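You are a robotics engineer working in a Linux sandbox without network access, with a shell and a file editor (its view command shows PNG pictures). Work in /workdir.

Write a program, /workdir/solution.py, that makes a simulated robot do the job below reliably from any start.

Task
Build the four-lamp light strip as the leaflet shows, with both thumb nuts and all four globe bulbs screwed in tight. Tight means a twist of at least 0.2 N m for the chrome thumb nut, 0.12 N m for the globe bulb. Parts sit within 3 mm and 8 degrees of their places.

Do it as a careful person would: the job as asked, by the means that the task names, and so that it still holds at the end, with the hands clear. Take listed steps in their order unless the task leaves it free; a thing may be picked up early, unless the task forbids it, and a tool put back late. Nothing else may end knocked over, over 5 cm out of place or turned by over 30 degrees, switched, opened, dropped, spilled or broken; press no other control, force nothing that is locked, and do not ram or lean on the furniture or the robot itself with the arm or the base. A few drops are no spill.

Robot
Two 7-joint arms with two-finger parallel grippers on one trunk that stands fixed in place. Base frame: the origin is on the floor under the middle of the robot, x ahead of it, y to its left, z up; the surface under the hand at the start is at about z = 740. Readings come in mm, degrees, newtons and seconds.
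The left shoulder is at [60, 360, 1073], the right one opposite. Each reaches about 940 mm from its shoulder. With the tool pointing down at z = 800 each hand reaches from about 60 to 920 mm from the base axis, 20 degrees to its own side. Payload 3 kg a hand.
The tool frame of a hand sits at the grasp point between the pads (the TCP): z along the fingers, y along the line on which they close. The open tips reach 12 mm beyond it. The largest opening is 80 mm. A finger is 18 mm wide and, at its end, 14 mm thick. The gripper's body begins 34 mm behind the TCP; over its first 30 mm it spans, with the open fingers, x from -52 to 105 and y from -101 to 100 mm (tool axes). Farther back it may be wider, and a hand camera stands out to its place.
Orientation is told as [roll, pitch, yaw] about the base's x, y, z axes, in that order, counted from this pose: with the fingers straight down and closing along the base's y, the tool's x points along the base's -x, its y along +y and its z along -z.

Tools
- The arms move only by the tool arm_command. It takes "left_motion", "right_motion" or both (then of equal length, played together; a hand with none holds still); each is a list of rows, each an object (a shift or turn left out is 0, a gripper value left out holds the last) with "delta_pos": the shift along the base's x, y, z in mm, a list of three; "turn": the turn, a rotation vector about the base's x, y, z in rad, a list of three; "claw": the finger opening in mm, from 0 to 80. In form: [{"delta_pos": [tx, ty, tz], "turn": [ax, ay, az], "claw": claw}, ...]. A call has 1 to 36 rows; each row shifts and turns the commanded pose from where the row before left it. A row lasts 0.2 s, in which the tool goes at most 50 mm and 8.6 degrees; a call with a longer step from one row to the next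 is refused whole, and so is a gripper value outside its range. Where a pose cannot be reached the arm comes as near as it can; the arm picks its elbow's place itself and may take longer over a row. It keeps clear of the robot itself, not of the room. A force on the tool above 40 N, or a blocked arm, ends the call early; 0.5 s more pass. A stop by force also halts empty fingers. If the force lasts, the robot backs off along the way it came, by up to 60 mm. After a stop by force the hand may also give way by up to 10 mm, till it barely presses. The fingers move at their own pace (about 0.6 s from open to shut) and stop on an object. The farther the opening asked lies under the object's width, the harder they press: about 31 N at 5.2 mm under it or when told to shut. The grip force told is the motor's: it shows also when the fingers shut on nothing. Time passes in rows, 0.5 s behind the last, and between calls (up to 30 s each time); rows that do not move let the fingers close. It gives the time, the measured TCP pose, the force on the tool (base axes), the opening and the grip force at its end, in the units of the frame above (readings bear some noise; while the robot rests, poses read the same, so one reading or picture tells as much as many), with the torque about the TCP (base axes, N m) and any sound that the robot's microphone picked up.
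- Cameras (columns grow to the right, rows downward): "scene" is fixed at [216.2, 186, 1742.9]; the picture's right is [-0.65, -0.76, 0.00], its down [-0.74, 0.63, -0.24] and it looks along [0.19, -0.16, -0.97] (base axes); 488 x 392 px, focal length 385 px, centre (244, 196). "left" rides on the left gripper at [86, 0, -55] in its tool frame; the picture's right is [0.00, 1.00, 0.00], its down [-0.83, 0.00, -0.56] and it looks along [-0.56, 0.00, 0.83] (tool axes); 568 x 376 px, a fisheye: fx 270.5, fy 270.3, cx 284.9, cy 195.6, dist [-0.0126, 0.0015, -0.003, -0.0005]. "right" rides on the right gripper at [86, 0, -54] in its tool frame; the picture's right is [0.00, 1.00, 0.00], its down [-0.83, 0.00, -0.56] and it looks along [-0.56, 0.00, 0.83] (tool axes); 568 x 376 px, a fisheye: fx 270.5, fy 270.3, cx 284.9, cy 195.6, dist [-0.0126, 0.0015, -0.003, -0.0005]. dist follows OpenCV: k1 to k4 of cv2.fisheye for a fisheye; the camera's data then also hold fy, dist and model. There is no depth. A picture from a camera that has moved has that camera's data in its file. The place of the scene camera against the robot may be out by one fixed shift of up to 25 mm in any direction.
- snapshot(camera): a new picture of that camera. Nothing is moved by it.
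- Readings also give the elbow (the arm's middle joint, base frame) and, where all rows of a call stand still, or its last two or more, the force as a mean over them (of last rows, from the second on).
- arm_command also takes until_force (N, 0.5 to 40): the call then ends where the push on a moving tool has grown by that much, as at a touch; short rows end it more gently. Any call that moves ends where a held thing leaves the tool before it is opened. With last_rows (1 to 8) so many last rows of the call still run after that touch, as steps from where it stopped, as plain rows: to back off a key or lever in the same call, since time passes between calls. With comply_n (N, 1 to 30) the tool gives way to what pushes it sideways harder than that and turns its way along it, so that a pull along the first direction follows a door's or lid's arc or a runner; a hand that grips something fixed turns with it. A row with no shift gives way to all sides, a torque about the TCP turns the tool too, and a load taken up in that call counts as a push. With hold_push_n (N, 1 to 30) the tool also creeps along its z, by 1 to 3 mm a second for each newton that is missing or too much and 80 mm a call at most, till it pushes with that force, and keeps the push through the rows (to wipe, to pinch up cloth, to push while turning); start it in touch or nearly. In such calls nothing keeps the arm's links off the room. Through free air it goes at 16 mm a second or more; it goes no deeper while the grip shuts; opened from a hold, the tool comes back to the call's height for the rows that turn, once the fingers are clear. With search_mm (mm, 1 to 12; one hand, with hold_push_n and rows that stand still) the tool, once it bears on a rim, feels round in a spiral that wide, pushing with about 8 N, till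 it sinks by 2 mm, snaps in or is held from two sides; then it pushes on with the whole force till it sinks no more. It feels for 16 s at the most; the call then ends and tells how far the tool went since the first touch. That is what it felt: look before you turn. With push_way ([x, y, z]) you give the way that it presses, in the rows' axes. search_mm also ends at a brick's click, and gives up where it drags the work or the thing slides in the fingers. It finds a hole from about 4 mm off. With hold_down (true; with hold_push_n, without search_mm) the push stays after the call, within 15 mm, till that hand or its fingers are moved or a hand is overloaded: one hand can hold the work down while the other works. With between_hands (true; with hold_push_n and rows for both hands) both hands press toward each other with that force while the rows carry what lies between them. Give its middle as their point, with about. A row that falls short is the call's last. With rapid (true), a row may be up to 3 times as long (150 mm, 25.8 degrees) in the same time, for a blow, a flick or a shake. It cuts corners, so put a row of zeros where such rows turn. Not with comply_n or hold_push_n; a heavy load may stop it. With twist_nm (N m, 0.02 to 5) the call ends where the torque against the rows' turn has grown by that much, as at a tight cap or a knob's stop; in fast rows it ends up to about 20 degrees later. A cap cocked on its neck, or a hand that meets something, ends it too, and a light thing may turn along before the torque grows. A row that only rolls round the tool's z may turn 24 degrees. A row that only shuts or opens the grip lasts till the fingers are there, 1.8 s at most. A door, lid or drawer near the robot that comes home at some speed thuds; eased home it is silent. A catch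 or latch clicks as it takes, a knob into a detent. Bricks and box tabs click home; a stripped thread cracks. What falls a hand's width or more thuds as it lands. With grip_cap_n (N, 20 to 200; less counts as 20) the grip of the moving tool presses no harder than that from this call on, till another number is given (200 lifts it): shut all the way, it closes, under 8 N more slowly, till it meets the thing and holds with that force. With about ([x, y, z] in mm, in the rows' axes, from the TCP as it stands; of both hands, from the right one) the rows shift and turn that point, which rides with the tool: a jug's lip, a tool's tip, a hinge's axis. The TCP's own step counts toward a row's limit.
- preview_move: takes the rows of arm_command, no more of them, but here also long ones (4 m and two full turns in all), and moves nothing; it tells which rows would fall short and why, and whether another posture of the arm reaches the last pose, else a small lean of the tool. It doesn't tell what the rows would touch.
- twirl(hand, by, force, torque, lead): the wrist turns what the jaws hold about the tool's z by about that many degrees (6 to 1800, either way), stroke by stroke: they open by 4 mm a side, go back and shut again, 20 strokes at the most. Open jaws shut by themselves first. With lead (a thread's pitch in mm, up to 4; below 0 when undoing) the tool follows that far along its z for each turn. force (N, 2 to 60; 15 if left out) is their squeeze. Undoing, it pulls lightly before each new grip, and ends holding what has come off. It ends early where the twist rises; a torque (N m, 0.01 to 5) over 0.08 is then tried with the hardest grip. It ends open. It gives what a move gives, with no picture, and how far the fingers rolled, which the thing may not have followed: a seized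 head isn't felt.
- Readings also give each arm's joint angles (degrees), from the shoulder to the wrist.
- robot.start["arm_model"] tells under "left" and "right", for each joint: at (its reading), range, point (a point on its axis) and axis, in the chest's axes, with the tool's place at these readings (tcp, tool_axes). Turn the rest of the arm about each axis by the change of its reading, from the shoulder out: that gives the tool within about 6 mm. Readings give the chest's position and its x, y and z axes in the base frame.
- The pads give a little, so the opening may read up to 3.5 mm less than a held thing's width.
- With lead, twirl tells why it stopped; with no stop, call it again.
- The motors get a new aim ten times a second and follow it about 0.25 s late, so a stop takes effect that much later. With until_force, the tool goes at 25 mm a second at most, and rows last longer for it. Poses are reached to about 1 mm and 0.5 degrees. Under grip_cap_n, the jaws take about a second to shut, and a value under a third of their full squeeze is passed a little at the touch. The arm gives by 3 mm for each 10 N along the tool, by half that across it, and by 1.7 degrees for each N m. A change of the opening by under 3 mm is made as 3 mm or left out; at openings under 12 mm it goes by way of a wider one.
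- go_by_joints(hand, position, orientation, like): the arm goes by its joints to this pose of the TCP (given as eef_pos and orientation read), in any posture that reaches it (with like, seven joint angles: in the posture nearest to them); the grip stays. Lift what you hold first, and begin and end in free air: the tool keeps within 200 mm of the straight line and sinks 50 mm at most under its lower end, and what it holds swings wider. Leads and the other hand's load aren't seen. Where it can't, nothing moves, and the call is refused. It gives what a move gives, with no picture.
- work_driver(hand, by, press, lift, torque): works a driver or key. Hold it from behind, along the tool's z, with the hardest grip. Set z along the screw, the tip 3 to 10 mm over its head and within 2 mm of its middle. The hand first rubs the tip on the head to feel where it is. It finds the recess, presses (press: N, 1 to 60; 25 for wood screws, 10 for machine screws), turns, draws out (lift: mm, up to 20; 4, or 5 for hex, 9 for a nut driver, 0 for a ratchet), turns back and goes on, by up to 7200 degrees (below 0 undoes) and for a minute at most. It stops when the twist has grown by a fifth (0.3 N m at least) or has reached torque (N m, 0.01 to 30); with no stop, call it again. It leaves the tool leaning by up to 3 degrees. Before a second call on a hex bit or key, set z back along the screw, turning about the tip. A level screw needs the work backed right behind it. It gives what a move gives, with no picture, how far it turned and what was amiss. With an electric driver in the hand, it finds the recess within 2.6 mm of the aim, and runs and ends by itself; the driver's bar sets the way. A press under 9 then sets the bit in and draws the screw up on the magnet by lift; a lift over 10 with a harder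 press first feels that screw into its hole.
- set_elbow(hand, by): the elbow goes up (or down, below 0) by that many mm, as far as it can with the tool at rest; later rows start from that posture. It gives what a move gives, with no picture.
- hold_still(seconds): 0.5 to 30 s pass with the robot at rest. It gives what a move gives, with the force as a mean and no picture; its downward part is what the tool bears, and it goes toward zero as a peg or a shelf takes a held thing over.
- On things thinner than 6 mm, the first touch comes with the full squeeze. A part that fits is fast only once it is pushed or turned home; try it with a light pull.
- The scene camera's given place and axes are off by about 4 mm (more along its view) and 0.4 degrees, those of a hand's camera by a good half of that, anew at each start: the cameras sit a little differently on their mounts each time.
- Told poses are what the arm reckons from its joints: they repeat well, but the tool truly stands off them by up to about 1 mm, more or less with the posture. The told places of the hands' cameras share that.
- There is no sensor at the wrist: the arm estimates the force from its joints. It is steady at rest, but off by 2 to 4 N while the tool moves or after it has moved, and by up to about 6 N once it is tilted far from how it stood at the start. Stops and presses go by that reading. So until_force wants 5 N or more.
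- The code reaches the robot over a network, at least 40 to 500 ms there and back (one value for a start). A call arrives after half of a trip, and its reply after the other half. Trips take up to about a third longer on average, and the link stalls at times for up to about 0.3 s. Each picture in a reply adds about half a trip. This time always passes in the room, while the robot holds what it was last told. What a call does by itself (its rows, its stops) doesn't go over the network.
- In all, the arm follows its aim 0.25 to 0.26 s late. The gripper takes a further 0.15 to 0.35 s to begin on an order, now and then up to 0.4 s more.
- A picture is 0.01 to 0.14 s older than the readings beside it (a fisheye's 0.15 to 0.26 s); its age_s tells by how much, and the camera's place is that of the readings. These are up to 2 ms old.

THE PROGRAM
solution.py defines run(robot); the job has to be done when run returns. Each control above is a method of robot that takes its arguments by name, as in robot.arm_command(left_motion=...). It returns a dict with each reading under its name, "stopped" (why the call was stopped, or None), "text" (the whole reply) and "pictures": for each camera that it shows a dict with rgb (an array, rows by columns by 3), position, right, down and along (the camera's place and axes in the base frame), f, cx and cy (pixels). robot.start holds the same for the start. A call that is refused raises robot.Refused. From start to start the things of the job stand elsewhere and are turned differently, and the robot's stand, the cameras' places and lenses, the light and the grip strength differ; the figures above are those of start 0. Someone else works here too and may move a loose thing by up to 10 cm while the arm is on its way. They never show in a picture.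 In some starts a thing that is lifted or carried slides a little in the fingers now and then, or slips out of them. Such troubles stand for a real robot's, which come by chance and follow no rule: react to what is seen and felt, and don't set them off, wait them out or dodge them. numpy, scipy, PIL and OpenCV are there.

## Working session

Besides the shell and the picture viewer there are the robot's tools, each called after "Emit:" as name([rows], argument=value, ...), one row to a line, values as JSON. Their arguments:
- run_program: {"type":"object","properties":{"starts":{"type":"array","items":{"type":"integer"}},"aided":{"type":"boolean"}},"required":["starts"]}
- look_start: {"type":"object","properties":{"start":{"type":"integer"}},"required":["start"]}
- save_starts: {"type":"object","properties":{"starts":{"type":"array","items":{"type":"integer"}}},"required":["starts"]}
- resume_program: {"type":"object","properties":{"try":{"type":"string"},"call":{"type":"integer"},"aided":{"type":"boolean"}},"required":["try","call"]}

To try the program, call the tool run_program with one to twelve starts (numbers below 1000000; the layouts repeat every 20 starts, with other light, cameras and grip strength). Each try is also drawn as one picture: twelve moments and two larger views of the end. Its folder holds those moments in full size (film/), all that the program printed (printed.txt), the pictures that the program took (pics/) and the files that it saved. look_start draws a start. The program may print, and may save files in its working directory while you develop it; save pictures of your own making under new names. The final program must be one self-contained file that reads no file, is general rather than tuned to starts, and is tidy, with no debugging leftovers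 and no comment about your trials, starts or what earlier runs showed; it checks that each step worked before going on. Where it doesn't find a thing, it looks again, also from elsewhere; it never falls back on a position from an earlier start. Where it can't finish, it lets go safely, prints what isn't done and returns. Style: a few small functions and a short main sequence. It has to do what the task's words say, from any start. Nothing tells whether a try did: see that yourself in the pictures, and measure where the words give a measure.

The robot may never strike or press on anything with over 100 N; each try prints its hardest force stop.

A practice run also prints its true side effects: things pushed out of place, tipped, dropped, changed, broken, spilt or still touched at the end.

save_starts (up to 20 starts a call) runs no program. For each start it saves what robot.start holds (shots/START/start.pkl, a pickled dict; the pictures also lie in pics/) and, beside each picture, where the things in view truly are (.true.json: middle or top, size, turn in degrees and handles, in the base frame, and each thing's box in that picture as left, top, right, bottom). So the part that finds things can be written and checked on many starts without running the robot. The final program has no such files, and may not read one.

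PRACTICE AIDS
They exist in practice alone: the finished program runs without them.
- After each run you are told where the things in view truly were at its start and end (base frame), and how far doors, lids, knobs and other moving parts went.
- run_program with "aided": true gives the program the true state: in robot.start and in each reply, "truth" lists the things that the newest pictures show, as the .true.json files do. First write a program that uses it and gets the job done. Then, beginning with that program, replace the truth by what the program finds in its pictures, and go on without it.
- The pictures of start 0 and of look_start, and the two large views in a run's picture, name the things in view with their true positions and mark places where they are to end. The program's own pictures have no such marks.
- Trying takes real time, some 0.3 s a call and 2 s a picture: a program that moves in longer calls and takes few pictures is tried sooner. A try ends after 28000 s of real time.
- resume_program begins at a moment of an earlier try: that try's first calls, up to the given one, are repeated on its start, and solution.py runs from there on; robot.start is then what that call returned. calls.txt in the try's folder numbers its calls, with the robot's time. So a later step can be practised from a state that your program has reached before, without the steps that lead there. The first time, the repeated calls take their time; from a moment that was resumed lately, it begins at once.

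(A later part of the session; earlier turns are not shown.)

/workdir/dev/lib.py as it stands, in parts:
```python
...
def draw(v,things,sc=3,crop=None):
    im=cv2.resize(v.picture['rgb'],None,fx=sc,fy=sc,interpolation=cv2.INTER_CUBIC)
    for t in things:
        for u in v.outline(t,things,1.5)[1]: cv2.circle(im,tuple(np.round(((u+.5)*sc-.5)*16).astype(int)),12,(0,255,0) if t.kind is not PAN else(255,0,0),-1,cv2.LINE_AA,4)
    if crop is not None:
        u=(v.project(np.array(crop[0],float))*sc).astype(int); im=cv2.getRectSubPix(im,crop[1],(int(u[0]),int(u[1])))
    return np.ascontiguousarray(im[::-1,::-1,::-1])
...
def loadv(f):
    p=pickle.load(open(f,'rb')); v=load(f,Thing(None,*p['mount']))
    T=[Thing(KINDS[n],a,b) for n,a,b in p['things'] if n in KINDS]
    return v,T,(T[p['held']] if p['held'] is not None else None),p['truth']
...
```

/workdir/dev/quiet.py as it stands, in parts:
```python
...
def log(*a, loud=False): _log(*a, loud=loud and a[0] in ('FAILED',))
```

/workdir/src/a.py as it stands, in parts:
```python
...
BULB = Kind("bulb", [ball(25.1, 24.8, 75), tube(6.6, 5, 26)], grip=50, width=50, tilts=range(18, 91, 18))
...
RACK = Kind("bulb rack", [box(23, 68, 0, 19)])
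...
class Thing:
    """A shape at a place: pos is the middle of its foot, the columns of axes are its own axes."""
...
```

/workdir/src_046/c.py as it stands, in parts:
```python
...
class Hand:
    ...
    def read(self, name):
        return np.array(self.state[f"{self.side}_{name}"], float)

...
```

```bash
cd /workdir; for s in 1 2 3 6; do echo "== $s"; grep -a "DROPPED\|FOUND AGAIN\|FAILED\|IN THE WAY\|SET ASIDE\|DONE\|reply\|inserted False" runs/051_start$s/log.txt | cut -c1-190; done
```

```text
== 1
 103.0 FOUND AGAIN lampholder [364.27 -84.64 750.42] yaw 89.94 tilt 0.0 TRUE [364.0, -84.0, 775.0] foot 752.0 yaw -90.0 tilt 0
 153.8 DROPPED lampholder across 0.96 [480.97  -6.71 828.8 ]
 165.9 FOUND AGAIN lampholder [485.26  -3.66 753.42] yaw 1.42 tilt 0.0 TRUE [485.0, -3.0, 779.0] foot 756.0 yaw 0.0 tilt 0
 165.9 DONE lampholder -52.5 real 264s
 216.9 DROPPED lampholder across 0.98 [482.45 102.33 829.1 ]
 229.4 FOUND AGAIN lampholder [497.35 105.01 776.66] yaw 147.10 tilt 110.4 mid [515.4   93.92 768.77] TRUE [515.0, 94.0, 771.0] foot 750.0 yaw -122.0 tilt 112
 313.4 FOUND AGAIN lampholder [415.27 497.75 751.58] yaw -0.84 tilt 92.0 mid [392.92 494.53 750.79] TRUE [392.0, 495.0, 752.0] foot 739.0 yaw 98.0 tilt 92
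 313.4 SET ASIDE
 386.6 FOUND AGAIN lampholder [401.26 502.65 738.42] yaw 14.18 tilt 0.0 TRUE [400.0, 503.0, 763.0] foot 740.0 yaw 105.0 tilt 0
 386.6 SET ASIDE
 455.9 DONE lampholder 52.5 real 624s
 486.7 DROPPED lampholder across 0.96 [ 478.38 -109.75  828.4 ]
 499.4 FOUND AGAIN lampholder [ 431.16 -185.68  803.87] yaw -179.59 tilt 176.8 mid [ 431.68 -186.81  781.31] TRUE [478.0, -109.0, 787.0] foot 764.0 yaw -4.0 tilt 0
 499.4 IN THE WAY bulb [ 418.85 -196.13  750.42] yaw 0.75 tilt 0.0
 622.5 FOUND AGAIN bulb [353.84 499.98 744.8 ] yaw 0.00 tilt 68.0 mid [388.52 499.98 758.81] TRUE [419.0, 295.0, 789.0] foot 752.0 yaw -90.0 tilt 0
 622.5 SET ASIDE
 622.5 IN THE WAY bulb [ 335.15 -195.76  750.42] yaw 0.58 tilt 0.0
 645.4 FOUND AGAIN lampholder [ 477.48 -110.13  762.85] yaw 85.04 tilt 0.0 TRUE [478.0, -109.0, 787.0] foot 764.0 yaw -4.0 tilt 0
 711.2 DONE lampholder -157.5 real 455s
 743.3 DONE lampholder 157.5 real 50s
 775.6 DONE spacer -105.0 real 51s
 808.0 DONE spacer 105.0 real 46s
 847.1 DONE cover 0.0 real 71s
 871.5 DROPPED thumb nut across 0.88 [474.15 -47.67 821.7 ]
 883.3 FOUND AGAIN thumb nut [ 443.04 -181.71  767.91] yaw -178.45 tilt 89.4 mid [ 433.9  -181.61  768.01] TRUE [441.0, -27.0, 763.0] foot 746.0 yaw -93.0 tilt 148
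 934.4 FOUND AGAIN thumb nut [ 485.73 -108.86  785.29] yaw -80.43 tilt 179.8 mid [ 485.71 -108.83  776.15] TRUE [441.0, -27.0, 763.0] foot 746.0 yaw -93.0 tilt 148
 973.6 FOUND AGAIN thumb nut [444.9  -31.03 771.16] yaw 159.36 tilt 179.3 mid [444.88 -30.93 762.02] TRUE [441.0, -27.0, 763.0] foot 746.0 yaw -93.0 tilt 148
1015.3 FOUND AGAIN thumb nut [445.14 -31.16 770.7 ] yaw 39.43 tilt 179.6 mid [445.15 -31.1  761.56] TRUE [441.0, -27.0, 763.0] foot 746.0 yaw -93.0 tilt 148
1055.7 FOUND AGAIN thumb nut [445.17 -31.56 770.08] yaw 60.61 tilt 179.8 mid [445.18 -31.53 760.94] TRUE [441.0, -27.0, 763.0] foot 746.0 yaw -93.0 tilt 148
1096.0 FOUND AGAIN thumb nut [445.27 -31.29 770.05] yaw 20.29 tilt 179.4 mid [445.29 -31.2  760.91] TRUE [441.0, -27.0, 763.0] foot 746.0 yaw -93.0 tilt 148
1137.4 FOUND AGAIN thumb nut [445.47 -31.74 772.76] yaw 20.92 tilt 179.3 mid [445.51 -31.64 763.62] TRUE [441.0, -27.0, 763.0] foot 746.0 yaw -93.0 tilt 148
1208.9 FOUND AGAIN thumb nut [ 442.73 -186.44  762.88] yaw 175.38 tilt 89.5 mid [ 433.6  -186.    762.96] TRUE [441.0, -27.0, 763.0] foot 746.0 yaw -93.0 tilt 148
1283.4 FOUND AGAIN thumb nut [ 485.74 -108.7   785.86] yaw -60.71 tilt 180.0 mid [ 485.75 -108.7   776.72] TRUE [441.0, -27.0, 763.0] foot 746.0 yaw -93.0 tilt 148
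1331.5   reply [443.4 415.9 863.8] 21.8 heard: thud, thud
1352.1 FOUND AGAIN thumb nut [445.91 431.2  798.25] yaw -0.05 tilt 0.0 TRUE [390.0, 485.0, 761.0] foot 752.0 yaw -75.0 tilt 180
1352.1 SET ASIDE
1527.4 FOUND AGAIN bulb [300.19 790.97 750.61] yaw 0.00 tilt 0.0 TRUE [300.0, 790.0, 789.0] foot 752.0 yaw -77.0 tilt 0
1678.2 FOUND AGAIN bulb [330.28 290.72 741.71] yaw 0.00 tilt 0.0 TRUE [332.0, 294.0, 790.0] foot 752.0 yaw -77.0 tilt 0
1721.6 FOUND AGAIN sleeve [375.56 378.88 750.42] yaw 60.20 tilt 0.0 TRUE [375.0, 379.0, 764.0] foot 752.0 yaw -77.0 tilt 0
1780.8 DONE thumb nut -105.0 real 1779s
1808.3 FOUND AGAIN thumb nut [424.76 142.09 774.19] yaw 0.17 tilt 0.0 TRUE [410.0, 375.0, 764.0] foot 747.0 yaw -158.0 tilt 90
1911.6 FAILED a sleeve is lost
== 2
  94.0 DROPPED lampholder across 0.87 [464.69  -9.95 829.8 ]
 104.7 FOUND AGAIN lampholder [449.   -10.34 763.16] yaw -73.87 tilt 90.1 mid [426.4  -10.38 763.11] TRUE [426.0, -10.0, 764.0] foot 751.0 yaw -90.0 tilt 92
 184.3 FOUND AGAIN lampholder [394.91 477.4  751.98] yaw -76.24 tilt 93.0 mid [390.51 499.53 750.78] TRUE [390.0, 499.0, 752.0] foot 739.0 yaw -168.0 tilt 92
 184.3 SET ASIDE
 252.2 FOUND AGAIN lampholder [399.62 503.07 738.81] yaw 14.06 tilt 0.0 TRUE [399.0, 503.0, 763.0] foot 740.0 yaw -75.0 tilt 0
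 252.2 SET ASIDE
 327.6 DONE lampholder -52.5 real 667s
 346.3 DROPPED lampholder across 0.96 [479.86 103.86 829.1 ]
 357.0 FOUND AGAIN lampholder [494.95  98.93 777.56] yaw -130.53 tilt 111.1 mid [514.76 106.15 769.42] TRUE [514.0, 106.0, 771.0] foot 748.0 yaw -66.0 tilt 112
 431.5 FOUND AGAIN lampholder [391.91 472.85 751.29] yaw -64.58 tilt 91.7 mid [390.2  495.38 750.63] TRUE [390.0, 495.0, 752.0] foot 739.0 yaw 5.0 tilt 92
 431.5 SET ASIDE
 500.5 FOUND AGAIN lampholder [399.96 502.76 738.81] yaw 14.63 tilt 0.0 TRUE [400.0, 502.0, 763.0] foot 740.0 yaw 105.0 tilt 0
 500.5 SET ASIDE
 565.8 DONE lampholder 52.5 real 574s
 586.1 DROPPED lampholder across 0.97 [ 480.84 -108.35  829.6 ]
 597.9 FOUND AGAIN lampholder [ 474.65 -104.65  771.26] yaw -75.12 tilt 82.3 mid [ 496.05 -111.28  774.28] TRUE [496.0, -111.0, 775.0] foot 756.0 yaw 71.0 tilt 82
 678.8 FOUND AGAIN lampholder [407.76 512.51 752.31] yaw -3.65 tilt 92.8 mid [386.05 506.3  751.2 ] TRUE [386.0, 506.0, 752.0] foot 739.0 yaw -74.0 tilt 92
 678.8 SET ASIDE
 748.4 FOUND AGAIN lampholder [400.48 502.22 738.81] yaw 15.64 tilt 0.0 TRUE [400.0, 502.0, 763.0] foot 740.0 yaw -74.0 tilt 0
 748.4 SET ASIDE
 816.1 DONE lampholder -157.5 real 504s
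 852.8 DONE lampholder 157.5 real 59s
 881.5 DONE spacer -105.0 real 45s
 910.3 DONE spacer 105.0 real 41s
 950.5 DONE cover 0.0 real 79s
 972.1 DROPPED thumb nut across 0.98 [483.07 -53.95 826.  ]
 982.3 FOUND AGAIN thumb nut [417.55 -20.27 761.02] yaw -164.41 tilt 90.1 mid [426.26 -17.51 761.  ] TRUE [427.0, -17.0, 764.0] foot 747.0 yaw 105.0 tilt 90
1046.1 FOUND AGAIN thumb nut [390.88 491.37 749.71] yaw -94.29 tilt 90.5 mid [389.41 500.4  749.63] TRUE [389.0, 501.0, 752.0] foot 735.0 yaw -172.0 tilt 90
1046.1 SET ASIDE
1122.2 FOUND AGAIN thumb nut [395.81 501.87 738.81] yaw 2.01 tilt 0.0 TRUE [397.0, 502.0, 749.0] foot 740.0 yaw -52.0 tilt 0
1122.2 SET ASIDE
1189.3 DONE thumb nut -105.0 real 368s
1211.2 DROPPED thumb nut across 0.98 [484.76 153.19 825.7 ]
1249.7 FOUND AGAIN thumb nut [484.66 131.58 796.29] yaw -100.07 tilt 179.0 mid [484.66 131.42 787.15] TRUE [484.0, 127.0, 790.0] foot 772.0 yaw 61.0 tilt 141
1360.9 FOUND AGAIN thumb nut [391.36 499.31 756.48] yaw 119.74 tilt 179.4 mid [391.29 499.38 747.34] TRUE [391.0, 499.0, 749.0] foot 740.0 yaw 175.0 tilt 180
1360.9 SET ASIDE
1417.8   reply [390.4 500.5 752.7] 24.9 stopped in row 1 (left hand): the force on the tool passed its limit at 40 N (the readings are from after the stop); the commanded pose is now the mea
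1418.9   reply [390.4 500.8 752.8] 24.9 stopped in row 1 (left hand): the force on the tool passed its limit at 62 N (the readings are from after the stop); the commanded pose is now the mea
1443.7 FOUND AGAIN thumb nut [404.83 509.74 749.65] yaw -15.79 tilt 90.1 mid [396.13 506.95 749.64] TRUE [395.0, 506.0, 752.0] foot 735.0 yaw -73.0 tilt 90
1443.7 SET ASIDE
1514.2 FOUND AGAIN thumb nut [397.93 502.39 738.81] yaw -0.15 tilt 0.0 TRUE [399.0, 502.0, 749.0] foot 740.0 yaw -8.0 tilt 0
1514.2 SET ASIDE
1578.2 DONE thumb nut 105.0 real 581s
1603.2 DROPPED sleeve across 0.89 [475.68  -9.06 837.3 ]
1614.4 FOUND AGAIN sleeve [416.42 -23.8  750.81] yaw -100.58 tilt 0.0 TRUE [416.0, -24.0, 764.0] foot 752.0 yaw -90.0 tilt 180
1663.5 DONE sleeve -52.5 real 116s
1687.1 DROPPED sleeve across 0.98 [484.07 102.9  837.3 ]
1698.3 FOUND AGAIN sleeve [483.73 103.3  795.68] yaw 139.71 tilt 47.8 mid [476.18 107.48 803.51] TRUE [476.0, 107.0, 805.0] foot 779.0 yaw -87.0 tilt 48
1761.8 FOUND AGAIN sleeve [405.22 502.25 738.81] yaw 120.03 tilt 0.0 TRUE [404.0, 502.0, 752.0] foot 740.0 yaw -24.0 tilt 0
1761.8 SET ASIDE
1819.1 DONE sleeve 52.5 real 227s
1847.5 DROPPED sleeve across 1.00 [ 485.59 -108.09  837.  ]
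1858.3 FOUND AGAIN sleeve [ 485.37 -108.17  777.54] yaw 0.01 tilt 0.0 TRUE [485.0, -108.0, 791.0] foot 779.0 yaw -1.0 tilt 0
1858.3 DONE sleeve -157.5 real 66s
1902.4 DROPPED sleeve across 0.99 [485.54 206.91 837.3 ]
1913.5 FOUND AGAIN sleeve [435.05 224.01 750.81] yaw -178.91 tilt 0.0 TRUE [435.0, 224.0, 764.0] foot 752.0 yaw -162.0 tilt 180
1937.2 IN THE WAY bulb [419.99 294.95 750.81] yaw -0.30 tilt 0.0
2015.5 FOUND AGAIN bulb [353.23 500.05 745.22] yaw 0.00 tilt 68.0 mid [387.9  500.05 759.23] TRUE [388.0, 500.0, 760.0] foot 722.0 yaw -90.0 tilt 66
2015.5 SET ASIDE
2045.8 DONE sleeve 157.5 real 258s
== 3
  89.7 DROPPED lampholder across 0.98 [481.9   -3.78 830.  ]
  99.7 FOUND AGAIN lampholder [493.8    0.6  778.38] yaw -142.55 tilt 111.3 mid [514.81   1.92 770.16] TRUE [515.0, 2.0, 771.0] foot 748.0 yaw -81.0 tilt 112
 178.8 FOUND AGAIN lampholder [404.93 507.44 739.43] yaw 12.40 tilt 0.0 TRUE [405.0, 508.0, 763.0] foot 740.0 yaw 103.0 tilt 0
 178.8 SET ASIDE
 242.4 DONE lampholder -52.5 real 467s
 260.7 DROPPED lampholder across 1.00 [484.4  102.15 830.7 ]
 271.5 FOUND AGAIN lampholder [485.17 101.59 755.47] yaw -0.40 tilt 0.0 TRUE [485.0, 102.0, 779.0] foot 756.0 yaw -90.0 tilt 0
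 271.5 DONE lampholder 52.5 real 133s
 319.5 DROPPED lampholder across 0.97 [ 479.7 -108.3  830.3]
 329.9 FOUND AGAIN lampholder [ 495.12 -109.92  778.59] yaw -145.35 tilt 111.1 mid [ 514.69 -102.07  770.47] TRUE [515.0, -102.0, 771.0] foot 750.0 yaw -148.0 tilt 112
 406.0 FOUND AGAIN lampholder [394.74 479.59 752.14] yaw -45.93 tilt 91.4 mid [391.19 501.91 751.6 ] TRUE [392.0, 501.0, 752.0] foot 739.0 yaw -81.0 tilt 92
 406.0 SET ASIDE
 463.9 FOUND AGAIN lampholder [388.08 382.6  754.05] yaw -76.64 tilt 94.1 mid [384.68 404.88 752.45] TRUE [385.0, 404.0, 752.0] foot 739.0 yaw -81.0 tilt 92
 519.9   reply [384.5 469.3 810.9] 0.0 stopped in row 12 (left hand): the held thing left the tool; the commanded pose is now the measured one
 530.1 FOUND AGAIN lampholder [412.99 464.63 757.25] yaw -101.95 tilt 97.6 mid [420.27 485.82 754.27] TRUE [421.0, 487.0, 752.0] foot 739.0 yaw 162.0 tilt 92
 606.3 FOUND AGAIN lampholder [397.46 501.47 739.43] yaw 13.88 tilt 0.0 TRUE [398.0, 502.0, 763.0] foot 740.0 yaw -76.0 tilt 0
 606.3 SET ASIDE
 679.5 DONE lampholder -157.5 real 902s
 707.0 DONE lampholder 157.5 real 50s
 733.9 DONE spacer -105.0 real 40s
 760.9 DONE spacer 105.0 real 42s
 795.0 DONE cover 0.0 real 64s
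 815.5 DROPPED thumb nut across 0.96 [480.66 -52.36 826.3 ]
 855.5 FOUND AGAIN thumb nut [431.92 -23.84 761.13] yaw 131.77 tilt 90.0 mid [441.05 -24.11 761.13] TRUE [443.0, -24.0, 764.0] foot 747.0 yaw -92.0 tilt 90
 911.9   reply [391.1 491.7 870. ] 0.0 heard: thud | stopped in row 27 (left hand): the held thing left the tool; the commanded pose is now the measured one
 912.9   reply [390.6 491.9 881. ] 0.0 heard: thud, thud
1002.2 FAILED a thumb nut is lost
== 6
  97.0 DROPPED lampholder across 0.87 [464.75  -9.19 829.6 ]
 108.0 FOUND AGAIN lampholder [447.84  -1.39 763.86] yaw -94.48 tilt 90.1 mid [431.22  13.92 763.82] TRUE [432.0, 13.0, 764.0] foot 751.0 yaw -133.0 tilt 92
 186.0 FOUND AGAIN lampholder [393.31 480.91 752.54] yaw -62.48 tilt 92.4 mid [391.15 503.39 751.59] TRUE [391.0, 503.0, 752.0] foot 739.0 yaw -174.0 tilt 92
 186.0 SET ASIDE
 253.8 FOUND AGAIN lampholder [401.03 503.73 739.34] yaw 13.70 tilt 0.0 TRUE [401.0, 503.0, 763.0] foot 740.0 yaw -75.0 tilt 0
 253.8 SET ASIDE
 328.9 DONE lampholder -52.5 real 651s
 347.9 DROPPED lampholder across 0.92 [472.7  106.61 830.1 ]
 359.9 FOUND AGAIN lampholder [471.74 106.93 762.79] yaw 89.91 tilt 0.0 TRUE [472.0, 107.0, 787.0] foot 764.0 yaw -89.0 tilt 0
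 416.1 DONE lampholder 52.5 real 193s
 437.3 DROPPED lampholder across 0.95 [ 476.89 -107.79  830.3 ]
 491.0 FOUND AGAIN lampholder [ 491.22 -100.54  778.47] yaw -152.20 tilt 111.1 mid [ 512.27 -101.62  770.32] TRUE [512.0, -102.0, 772.0] foot 746.0 yaw -124.0 tilt 114
 542.2 FOUND AGAIN thumb nut [388.94  10.07 751.34] yaw -0.21 tilt 0.0 TRUE [389.0, 10.0, 761.0] foot 752.0 yaw -92.0 tilt 0
 614.5 FOUND AGAIN lampholder [397.79 517.58 739.34] yaw 53.30 tilt 0.0 TRUE [398.0, 517.0, 763.0] foot 740.0 yaw -127.0 tilt 0
 614.5 SET ASIDE
 681.8 DONE lampholder -157.5 real 658s
 711.1 DONE lampholder 157.5 real 54s
 739.7 DONE spacer -105.0 real 38s
 768.3 DONE spacer 105.0 real 43s
 804.4 DONE cover 0.0 real 60s
 824.4 DROPPED thumb nut across 0.87 [472.11 -46.57 825.8 ]
 834.8 FOUND AGAIN thumb nut [471.54 -46.64 778.33] yaw -0.46 tilt 0.0 TRUE [471.0, -47.0, 788.0] foot 779.0 yaw -73.0 tilt 0
 876.5 DONE thumb nut -105.0 real 127s
 899.1 DROPPED thumb nut across 0.85 [471.81 144.88 823.1 ]
 909.6 FOUND AGAIN thumb nut [475.48 137.74 772.17] yaw 0.19 tilt 0.0 TRUE [476.0, 140.0, 788.0] foot 779.0 yaw -71.0 tilt 0
 951.7 FOUND AGAIN thumb nut [476.46 139.73 777.25] yaw 0.44 tilt 0.0 TRUE [476.0, 140.0, 788.0] foot 779.0 yaw -71.0 tilt 0
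1037.0 DONE thumb nut 105.0 real 294s
1064.5 DROPPED sleeve across 0.94 [478.22  -5.2  837.6 ]
1102.4 FOUND AGAIN sleeve [351.04 -12.57 766.54] yaw -136.23 tilt 90.5 mid [353.09  -1.1  766.44] TRUE [353.0, -1.0, 768.0] foot 745.0 yaw -11.0 tilt 90
1184.1 FOUND AGAIN sleeve [399.73 503.94 739.34] yaw -29.93 tilt 0.0 
1184.1 SET ASIDE
1239.5 DONE sleeve -52.5 real 302s
1263.1 DROPPED sleeve across 0.93 [481.65 105.59 841.3 ]
1274.0 FOUND AGAIN sleeve [404.88 172.49 751.34] yaw 29.54 tilt 0.0 TRUE [405.0, 172.0, 764.0] foot 752.0 yaw -165.0 tilt 0
1325.2 DONE sleeve 52.5 real 133s
1352.6 DROPPED sleeve across 0.85 [ 475.31 -109.02  837.6 ]
1363.8 FOUND AGAIN sleeve [ 431.52 -131.83  766.28] yaw -37.55 tilt 89.8 mid [ 427.68 -142.83  766.33] TRUE [428.0, -143.0, 768.0] foot 745.0 yaw 161.0 tilt 90
1426.3 FOUND AGAIN sleeve [ 431.36 -131.68  766.26] yaw -32.80 tilt 89.7 mid [ 427.5  -142.67  766.31] TRUE [428.0, -143.0, 768.0] foot 745.0 yaw 161.0 tilt 90
1489.5 FOUND AGAIN sleeve [ 423.72 -153.59  766.43] yaw -136.64 tilt 90.5 mid [ 427.63 -142.62  766.33] TRUE [428.0, -143.0, 768.0] foot 745.0 yaw 161.0 tilt 90
1552.3 FOUND AGAIN sleeve [ 423.69 -153.89  766.66] yaw -119.30 tilt 91.5 mid [ 427.7  -142.95  766.35] TRUE [428.0, -143.0, 768.0] foot 745.0 yaw 161.0 tilt 90
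1615.9 FOUND AGAIN sleeve [ 423.76 -153.67  766.5 ] yaw -131.15 tilt 91.3 mid [ 427.72 -142.72  766.23] TRUE [428.0, -143.0, 768.0] foot 745.0 yaw 161.0 tilt 90
1680.4 FOUND AGAIN sleeve [ 431.35 -131.41  766.41] yaw -16.44 tilt 90.0 mid [ 427.51 -142.41  766.4 ] TRUE [428.0, -143.0, 768.0] foot 745.0 yaw 161.0 tilt 90
1745.3 FOUND AGAIN sleeve [ 423.52 -153.85  766.5 ] yaw -112.78 tilt 91.2 mid [ 427.51 -142.9   766.26] TRUE [428.0, -143.0, 768.0] foot 745.0 yaw 161.0 tilt 90
1810.3 FOUND AGAIN sleeve [ 423.44 -153.76  766.82] yaw -111.64 tilt 91.2 mid [ 427.48 -142.83  766.57] TRUE [428.0, -143.0, 768.0] foot 745.0 yaw 161.0 tilt 90
1836.8 IN THE WAY bulb [ 422.68 -195.6   751.34] yaw 0.54 tilt 0.0
1927.5 FOUND AGAIN bulb [353.84 501.45 744.23] yaw 0.00 tilt 66.0 mid [388.   501.45 759.44] TRUE [420.0, 294.0, 789.0] foot 752.0 yaw -90.0 tilt 0
1927.5 SET ASIDE
1996.8 FOUND AGAIN sleeve [369.01 453.37 754.57] yaw -34.67 tilt 89.8 mid [370.78 441.86 754.6 ] TRUE [371.0, 441.0, 756.0] foot 733.0 yaw -171.0 tilt 90
1996.8 SET ASIDE
2069.1 FOUND AGAIN sleeve [502.53 461.96 754.41] yaw -62.39 tilt 90.2 mid [491.04 460.01 754.37] TRUE [491.0, 460.0, 756.0] foot 733.0 yaw 100.0 tilt 90
2069.1 SET ASIDE
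2135.4 FOUND AGAIN sleeve [478.83 501.96 739.34] yaw -0.29 tilt 0.0 TRUE [479.0, 502.0, 752.0] foot 740.0 yaw 128.0 tilt 180
2135.4 SET ASIDE
2135.4 FAILED a sleeve doesn't go into its place
```

```bash
cd /workdir && cp final_048.py solution.py && cmp solution.py runs/048_start121/solution.py && wc -l solution.py
```

```text
1144 solution.py
```

Emit:
run_program(starts=[122], aided=false)

```text
start 122: the program ran to its end; ended at 1294 s after 413 calls; force stops 0; side effects: none; picture: runs/052_start122/film.png
truly, at the start (base frame, mm): porcelain lampholder middle [333.0, 220.0, 775.0], turned -90.0 degrees; brass lamp sleeve middle [397.0, 222.0, 764.0], turned -90.0 degrees; porcelain lampholder middle [333.0, 155.0, 775.0], turned -90.0 degrees; brass lamp sleeve middle [397.0, 155.0, 764.0], turned -90.0 degrees; porcelain lampholder middle [333.0, -55.0, 775.0], turned -90.0 degrees; brass lamp sleeve middle [397.0, -55.0, 764.0], turned -90.0 degrees; porcelain lampholder middle [333.0, -120.0, 775.0], turned -90.0 degrees; brass lamp sleeve middle [397.0, -122.0, 764.0], turned -90.0 degrees; black spacer middle [333.0, 85.0, 762.0], turned -90.0 degrees; black spacer middle [333.0, 15.0, 762.0], turned -90.0 degrees; chrome lamp cover middle [573.0, 50.0, 762.0], turned -90.0 degrees; chrome thumb nut middle [397.0, 85.0, 761.0], turned -90.0 degrees; chrome thumb nut middle [397.0, 15.0, 761.0], turned -90.0 degrees; globe bulb middle [335.0, 295.0, 789.0], turned -90.0 degrees; globe bulb middle [419.0, 295.0, 789.0], turned -90.0 degrees; globe bulb middle [335.0, -195.0, 789.0], turned -90.0 degrees
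truly, at the end (base frame, mm): porcelain lampholder middle [485.0, 208.0, 779.0], turned 178.0 degrees; brass lamp sleeve middle [486.0, 208.0, 791.0], turned -46.0 degrees; porcelain lampholder middle [485.0, 103.0, 779.0], turned -90.0 degrees; brass lamp sleeve middle [485.0, 103.0, 791.0], turned -76.0 degrees; porcelain lampholder middle [484.0, -2.0, 779.0], turned -92.0 degrees; brass lamp sleeve middle [484.0, -2.0, 791.0], turned -89.0 degrees; porcelain lampholder middle [484.0, -107.0, 779.0], turned -1.0 degrees; brass lamp sleeve middle [484.0, -107.0, 791.0], turned -2.0 degrees; chrome lamp cover middle [485.0, 50.0, 768.0], turned -91.0 degrees; chrome thumb nut middle [485.0, 155.0, 788.0], turned -80.0 degrees; chrome thumb nut middle [484.0, -55.0, 788.0], turned -140.0 degrees; globe bulb middle [485.0, 208.0, 820.0], turned -92.0 degrees; globe bulb middle [485.0, 103.0, 820.0], turned -90.0 degrees; globe bulb middle [484.0, -107.0, 820.0], turned -91.0 degrees; globe bulb middle [484.0, -2.0, 820.0], turned -91.0 degrees; lamp parts board middle [455.0, 50.0, 755.0], turned -90.0 degrees
```

```bash
cd /workdir; echo "--- 1 holder ghost"; awk '$1>=486 && $1<=500' runs/051_start1/log.txt | grep -a search | cut -c1-420; echo "--- 1 nut"; awk '$1>=871 && $1<=1060' runs/051_start1/log.txt | grep -av " look \|joints\|follow" | cut -c1-300; awk '$1>=1205 && $1<=1353' runs/051_start1/log.txt | grep -av " look \|joints\|follow" | cut -c1-260; echo "--- 6"; awk '$1>=1363 && $1<=1840' runs/051_start6/log.txt | grep -a "handiest\|lower\|hold " | cut -c1-150
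```

```text
--- 1 holder ghost
 499.4   search 53s [('0.38', 'lampholder [ 477.9  -109.72  761.72] yaw -3.48 tilt 0.4'), ('0.34', 'lampholder [ 429.48 -217.    759.18] yaw -155.83 tilt 90.5 mid [ 430.99 -194.46  758.99]'), ('0.20', 'lampholder [ 436.8  -185.42  807.57] yaw -0.63 tilt 173.2 mid [ 434.11 -185.41  785.13]')]
 499.4   search 17s [('0.43', 'lampholder [ 431.16 -185.68  803.87] yaw -179.59 tilt 176.8 mid [ 431.68 -186.81  781.31]'), ('0.38', 'lampholder [ 477.89 -109.72  761.75] yaw -3.52 tilt 0.4')]
--- 1 nut
 871.5 DROPPED thumb nut across 0.88 [474.15 -47.67 821.7 ]
 883.3   search 16s [('0.46', 'thumb nut [ 442.69 -181.65  768.96] yaw -158.85 tilt 89.7 mid [ 433.59 -180.78  769.  ]'), ('0.41', 'thumb nut [444.81 -31.05 767.69] yaw -90.19 tilt 179.8 mid [444.79 -31.02 758.55]'), ('0.17', 'thumb nut [ 576.14 -176.28  781.22] yaw 41.10 tilt 90.0 mid [ 567.   -176
 883.3   search 4s [('0.50', 'thumb nut [ 443.04 -181.71  767.91] yaw -178.45 tilt 89.4 mid [ 433.9  -181.61  768.01]'), ('0.41', 'thumb nut [444.84 -31.12 767.82] yaw -0.72 tilt 179.5 mid [444.79 -31.05 758.68]')]
 883.3 FOUND AGAIN thumb nut [ 443.04 -181.71  767.91] yaw -178.45 tilt 89.4 mid [ 433.9  -181.61  768.01] TRUE [441.0, -27.0, 763.0] foot 746.0 yaw -93.0 tilt 148
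 883.3   handiest 4 (array([ 428.  , -185.55,  769.64]), array([-180.61,    0.  ,    0.  ]), 39) -6.4
 916.8   measure False thumb nut [ 443.66 -181.74  767.91] yaw -178.53 tilt 89.4 mid [ 434.52 -181.63  768.01] [0.11 1.  ] TRUE [441.0, -27.0, 763.0] foot 746.0 yaw -93.0 tilt 148
 934.4   search 16s [('0.60', 'thumb nut [ 485.69 -108.83  786.35] yaw 30.42 tilt 179.9 mid [ 485.68 -108.82  777.21]'), ('0.10', 'thumb nut [ 520.83 -221.52  761.75] yaw 2.77 tilt 90.0 mid [ 520.79 -212.38  761.75]'), ('0.06', 'thumb nut [ 553.79 -220.72  768.94] yaw -0.05 tilt 0.2')]
 934.4   search 5s [('0.61', 'thumb nut [ 485.73 -108.86  785.29] yaw -80.43 tilt 179.8 mid [ 485.71 -108.83  776.15]'), ('0.06', 'thumb nut [ 545.66 -220.09  766.72] yaw -0.37 tilt 0.8')]
 934.4 FOUND AGAIN thumb nut [ 485.73 -108.86  785.29] yaw -80.43 tilt 179.8 mid [ 485.71 -108.83  776.15] TRUE [441.0, -27.0, 763.0] foot 746.0 yaw -93.0 tilt 148
 934.4   handiest 6 (array([ 485.7 , -108.81,  783.5 ]), array([-55.82,   0.  ,   0.  ]), 39) -5.8
 959.5   measure False thumb nut [ 485.42 -108.64  785.29] yaw -80.38 tilt 179.8 mid [ 485.4  -108.61  776.15] [0.16 0.44] TRUE [441.0, -27.0, 763.0] foot 746.0 yaw -93.0 tilt 148
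 973.6   search 25s [('0.52', 'thumb nut [444.67 -30.85 770.  ] yaw -89.70 tilt 179.6 mid [444.66 -30.79 760.86]'), ('0.44', 'thumb nut [ 442.67 -210.07  762.17] yaw 175.56 tilt 89.0 mid [ 433.53 -209.95  762.34]'), ('0.32', 'thumb nut [ 432.36 -171.82  758.18] yaw -79.66 tilt 89.8 mid [ 432.26 -180
 973.6   search 5s [('0.53', 'thumb nut [444.9  -31.03 771.16] yaw 159.36 tilt 179.3 mid [444.88 -30.93 762.02]'), ('0.51', 'thumb nut [ 442.94 -182.25  766.  ] yaw 178.72 tilt 88.1 mid [ 433.81 -182.03  766.3 ]')]
 973.6 FOUND AGAIN thumb nut [444.9  -31.03 771.16] yaw 159.36 tilt 179.3 mid [444.88 -30.93 762.02] TRUE [441.0, -27.0, 763.0] foot 746.0 yaw -93.0 tilt 148
 973.6   handiest 1 (array([440.94, -31.6 , 766.35]), array([-79.25,   0.  ,   0.  ]), 39) -2.9
1000.5   measure False thumb nut [444.82 -31.16 771.16] yaw 159.34 tilt 179.3 mid [444.8  -31.06 762.02] [0.11 0.94] TRUE [441.0, -27.0, 763.0] foot 746.0 yaw -93.0 tilt 148
1015.3   search 14s [('0.39', 'thumb nut [445.13 -31.19 770.59] yaw -149.26 tilt 179.8 mid [445.13 -31.16 761.45]'), ('0.17', 'thumb nut [ 557.06 -159.43  793.93] yaw 65.77 tilt 90.0 mid [ 548.91 -155.3   793.93]'), ('0.09', 'thumb nut [578.11 -51.93 805.13] yaw -9.58 tilt 90.2 mid [569.   -52.66 80
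1015.3   search 4s [('0.39', 'thumb nut [445.14 -31.16 770.7 ] yaw 39.43 tilt 179.6 mid [445.15 -31.1  761.56]'), ('0.17', 'thumb nut [ 560.56 -161.49  791.05] yaw 148.54 tilt 89.9 mid [ 551.84 -158.74  791.06]')]
1015.3 FOUND AGAIN thumb nut [445.14 -31.16 770.7 ] yaw 39.43 tilt 179.6 mid [445.15 -31.1  761.56] TRUE [441.0, -27.0, 763.0] foot 746.0 yaw -93.0 tilt 148
1015.3   handiest 6 (array([445.16, -31.05, 768.9 ]), array([-100.54,    0.  ,    0.  ]), 39) -0.6
1040.2   measure False thumb nut [445.19 -31.23 770.7 ] yaw 39.38 tilt 179.6 mid [445.2  -31.17 761.56] [0.22 0.9 ] TRUE [441.0, -27.0, 763.0] foot 746.0 yaw -93.0 tilt 148
1055.7   search 15s [('0.39', 'thumb nut [445.17 -31.56 770.08] yaw 60.61 tilt 179.8 mid [445.18 -31.53 760.94]'), ('0.09', 'thumb nut [ 538.02 -151.07  798.13] yaw 35.27 tilt 90.1 mid [ 528.95 -152.18  798.12]'), ('0.09', 'thumb nut [583.32 -51.75 802.9 ] yaw 147.76 tilt 90.0 mid [574.18 -51.7  802
1055.7   search 4s [('0.39', 'thumb nut [445.24 -31.53 770.22] yaw -100.79 tilt 179.5 mid [445.27 -31.46 761.07]'), ('0.07', 'thumb nut [ 534.01 -155.72  798.45] yaw 159.09 tilt 90.0 mid [ 532.38 -146.73  798.45]')]
1055.7 FOUND AGAIN thumb nut [445.17 -31.56 770.08] yaw 60.61 tilt 179.8 mid [445.18 -31.53 760.94] TRUE [441.0, -27.0, 763.0] foot 746.0 yaw -93.0 tilt 148
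1055.7   handiest 6 (array([445.19, -31.5 , 768.29]), array([-106.38,    0.  ,    0.  ]), 39) -0.9
1208.9   search 35s [('0.44', 'thumb nut [ 442.73 -186.44  762.88] yaw 175.38 tilt 89.5 mid [ 433.6  -186.    762.96]'), ('0.40', 'thumb nut [445.84 -31.71 770.16] yaw -0.56 tilt 179.9 mid [445.83 -31.7  761.02]'), ('0.40', 'thumb nut [ 442.68 -210.17  762.82]
1208.9   search 5s [('0.43', 'thumb nut [ 442.57 -188.26  761.12] yaw 178.87 tilt 88.7 mid [ 433.44 -187.91  761.32]'), ('0.42', 'thumb nut [445.96 -31.54 771.06] yaw -39.88 tilt 179.8 mid [445.93 -31.53 761.92]')]
1208.9 FOUND AGAIN thumb nut [ 442.73 -186.44  762.88] yaw 175.38 tilt 89.5 mid [ 433.6  -186.    762.96] TRUE [441.0, -27.0, 763.0] foot 746.0 yaw -93.0 tilt 148
1248.5   handiest 3 (array([ 427.75, -185.72,  764.61]), array([-182.77,    0.  ,    0.  ]), 39) -4.2
1265.7   measure False thumb nut [ 442.81 -186.15  762.88] yaw 175.41 tilt 89.5 mid [ 433.68 -185.72  762.96] [0.1 1. ] TRUE [441.0, -27.0, 763.0] foot 746.0 yaw -93.0 tilt 148
1283.4   search 16s [('0.61', 'thumb nut [ 485.74 -108.7   785.86] yaw -60.71 tilt 180.0 mid [ 485.75 -108.7   776.72]'), ('0.19', 'thumb nut [ 344.45 -208.08  755.24] yaw -0.34 tilt 0.2'), ('0.11', 'thumb nut [ 533.11 -211.51  792.5 ] yaw 107.29 tilt 89.9 mid
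1283.4   search 3s [('0.60', 'thumb nut [ 485.69 -108.78  785.24] yaw 61.13 tilt 179.9 mid [ 485.7  -108.78  776.1 ]'), ('0.23', 'thumb nut [ 343.03 -218.4   759.9 ] yaw 113.20 tilt 89.9 mid [ 344.26 -209.34  759.92]')]
1283.4 FOUND AGAIN thumb nut [ 485.74 -108.7   785.86] yaw -60.71 tilt 180.0 mid [ 485.75 -108.7   776.72] TRUE [441.0, -27.0, 763.0] foot 746.0 yaw -93.0 tilt 148
1283.4   handiest 6 (array([ 485.75, -108.69,  784.08]), array([-117.33,    0.  ,    0.  ]), 39) -5.2
1310.0   measure True thumb nut [ 485.72 -108.86  785.86] yaw -60.80 tilt 180.0 mid [ 485.72 -108.85  776.72] [0.52 0.42] TRUE [441.0, -27.0, 763.0] foot 746.0 yaw -93.0 tilt 148
1313.4   measure True thumb nut [ 485.57 -108.89  785.86] yaw -60.81 tilt 180.0 mid [ 485.57 -108.88  776.72] [0.38 0.42] TRUE [441.0, -27.0, 763.0] foot 746.0 yaw -93.0 tilt 148
1317.7   lower 784.1 False [ 486.4 -109.2  791.5] F [ 1.1 -1.6  0.9] stopped in row 9 (left hand): the force on the tool changed by as much as was asked; the commanded pose now li
1320.2   hold 23.0 [-0.29  0.    6.44]
1320.2   spot [430.   420.   738.42] [15. 72.  0.]
1331.5   reply [443.4 415.9 863.8] 21.8 heard: thud, thud
1334.1   tilted [444.23 423.81 806.89] [15. 72.  0.] [-15.3  44.6   3.7 102.4   1.7 105.    3.3] elbow [ 332.   428.9 1240. ]
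1335.4   lower 776.9 False [444.3 427.1 816.3] F [ 0.2 -1.8  1. ] stopped in row 2 (left hand): the force on the tool passed its limit at 44 N (the readings are from after the 
1352.1   search 14s [('0.59', 'thumb nut [445.94 431.21 798.25] yaw -0.05 tilt 0.2'), ('0.29', 'thumb nut [455.94 420.08 770.2 ] yaw 0.90 tilt 0.1'), ('0.27', 'thumb nut [461.5  409.56 757.55] yaw -89.32 tilt 179.8 mid [461.5  409.54 748.4 ]')]
1352.1   search 3s [('0.56', 'thumb nut [445.92 431.05 799.19] yaw 1.49 tilt 0.6'), ('0.28', 'thumb nut [456.26 420.6  770.73] yaw 0.95 tilt 0.9')]
1352.1 FOUND AGAIN thumb nut [445.91 431.2  798.25] yaw -0.05 tilt 0.0 TRUE [390.0, 485.0, 761.0] foot 752.0 yaw -75.0 tilt 180
1352.1 SET ASIDE
1352.1   handiest 12 (array([445.91, 431.2 , 813.25]), array([0., 0., 0.]), 43) 34.1
--- 6
1387.7   handiest 41 (array([ 427.57, -130.72,  769.28]), array([-109.71,    0.  ,    0.  ]), 48) -6.3
1411.2   lower 769.3 False [ 427.1 -131.4  789.5] F [-0.6  0.   0.2] stopped in row 9 (left hand): the force on the tool changed by as much as was ask
1451.3   handiest 40 (array([ 435.02, -133.05,  769.26]), array([-109.68,    0.  ,    0.  ]), 48) -6.9
1474.2   lower 769.3 False [ 435.4 -134.2  790.3] F [-1.2  0.3  2.5] stopped in row 9 (left hand): the force on the tool changed by as much as was ask
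1514.0   handiest 25 (array([ 426.89, -133.78,  769.27]), array([-109.76,    0.  ,    0.  ]), 48) -7.8
1537.9   lower 769.3 False [ 426.2 -133.9  789.2] F [-1.3  0.1  0.8] stopped in row 9 (left hand): the force on the tool changed by as much as was ask
1577.7   handiest 25 (array([ 426.85, -133.78,  769.13]), array([-110.15,    0.  ,    0.  ]), 48) -7.8
1601.5   lower 769.1 False [ 427.  -135.1  789.1] F [-0.3 -0.4  0.5] stopped in row 8 (left hand): the force on the tool changed by as much as was ask
1641.2   handiest 24 (array([ 430.34, -134.9 ,  769.04]), array([-109.88,    0.  ,    0.  ]), 48) -7.9
1665.9   lower 769.0 False [ 431.  -136.1  789.5] F [-0.3  0.   1.5] stopped in row 8 (left hand): the force on the tool changed by as much as was ask
1706.1   handiest 17 (array([ 427.41, -130.14,  766.41]), array([-109.19,    0.  ,    0.  ]), 48) -7.7
1730.8   lower 766.4 False [ 427.5 -131.1  789.1] F [-1.7  0.   0. ] stopped in row 9 (left hand): the force on the tool changed by as much as was ask
1770.6   handiest 24 (array([ 430.03, -134.7 ,  769.09]), array([-110.1,    0. ,    0. ]), 48) -7.9
1795.7   lower 769.1 False [ 430.4 -135.8  789.5] F [-0.8 -0.3  1.3] stopped in row 9 (left hand): the force on the tool changed by as much as was ask
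1836.8   handiest 15 (array([ 422.68, -195.6 ,  801.34]), array([45.,  0.,  0.]), 68) 19.0
```

```bash
cd /workdir && cat > dev/t46.py <<'E'
exec(open('/workdir/dev/lib.py').read())
import re
def looks(d,t0,t1): return [int(m[2]) for l in open(f'runs/{d}/log.txt') if (m:=re.match(r'\s*(\S+) look (\d+)',l)) and t0<=float(m[1])<=t1]
rows=[]
for d,ns,c in (('051_start1',looks('051_start1',486,500),(465,-130,770)),('051_start1',looks('051_start1',974,1010)[:3],(442,-28,762)),('051_start6',looks('051_start6',1352,1364),(425,-155,765))):
    print(ns); row=[]
    for n in ns:
        v,T,_,_=loadv(f'runs/{d}/v{n:03d}.pkl')
        B=[t for t in T if t.kind is BULB and t.pos[1]<0]
        R=[Thing(RACK,(B[0].pos+B[1].pos)/2,T[0].axes)] if d[-1]=='6' else []
        row.append(draw(v,R,2.5,(c,(560,420))))
    rows.append(np.hstack(row))
cv2.imwrite('/tmp/m.png',np.vstack(rows))
E
python3 dev/t46.py
```

```text
[39, 40, 41]
[87, 88]
[134, 135, 136]Traceback (most recent call last):
  File "/workdir/dev/t46.py", line 13, in <module>
    cv2.imwrite('/tmp/m.png',np.vstack(rows))
                             ~~~~~~~~~^^^^^^
    return _nx.concatenate(arrs, 0, dtype=dtype, casting=casting)
           ~~~~~~~~~~~~~~~^^^^^^^^^^^^^^^^^^^^^^^^^^^^^^^^^^^^^^^
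ValueError: all the input array dimensions except for the concatenation axis must match exactly, but along dimension 1, the array at index 0 has size 1680 and the array at index 1 has size 1120
```

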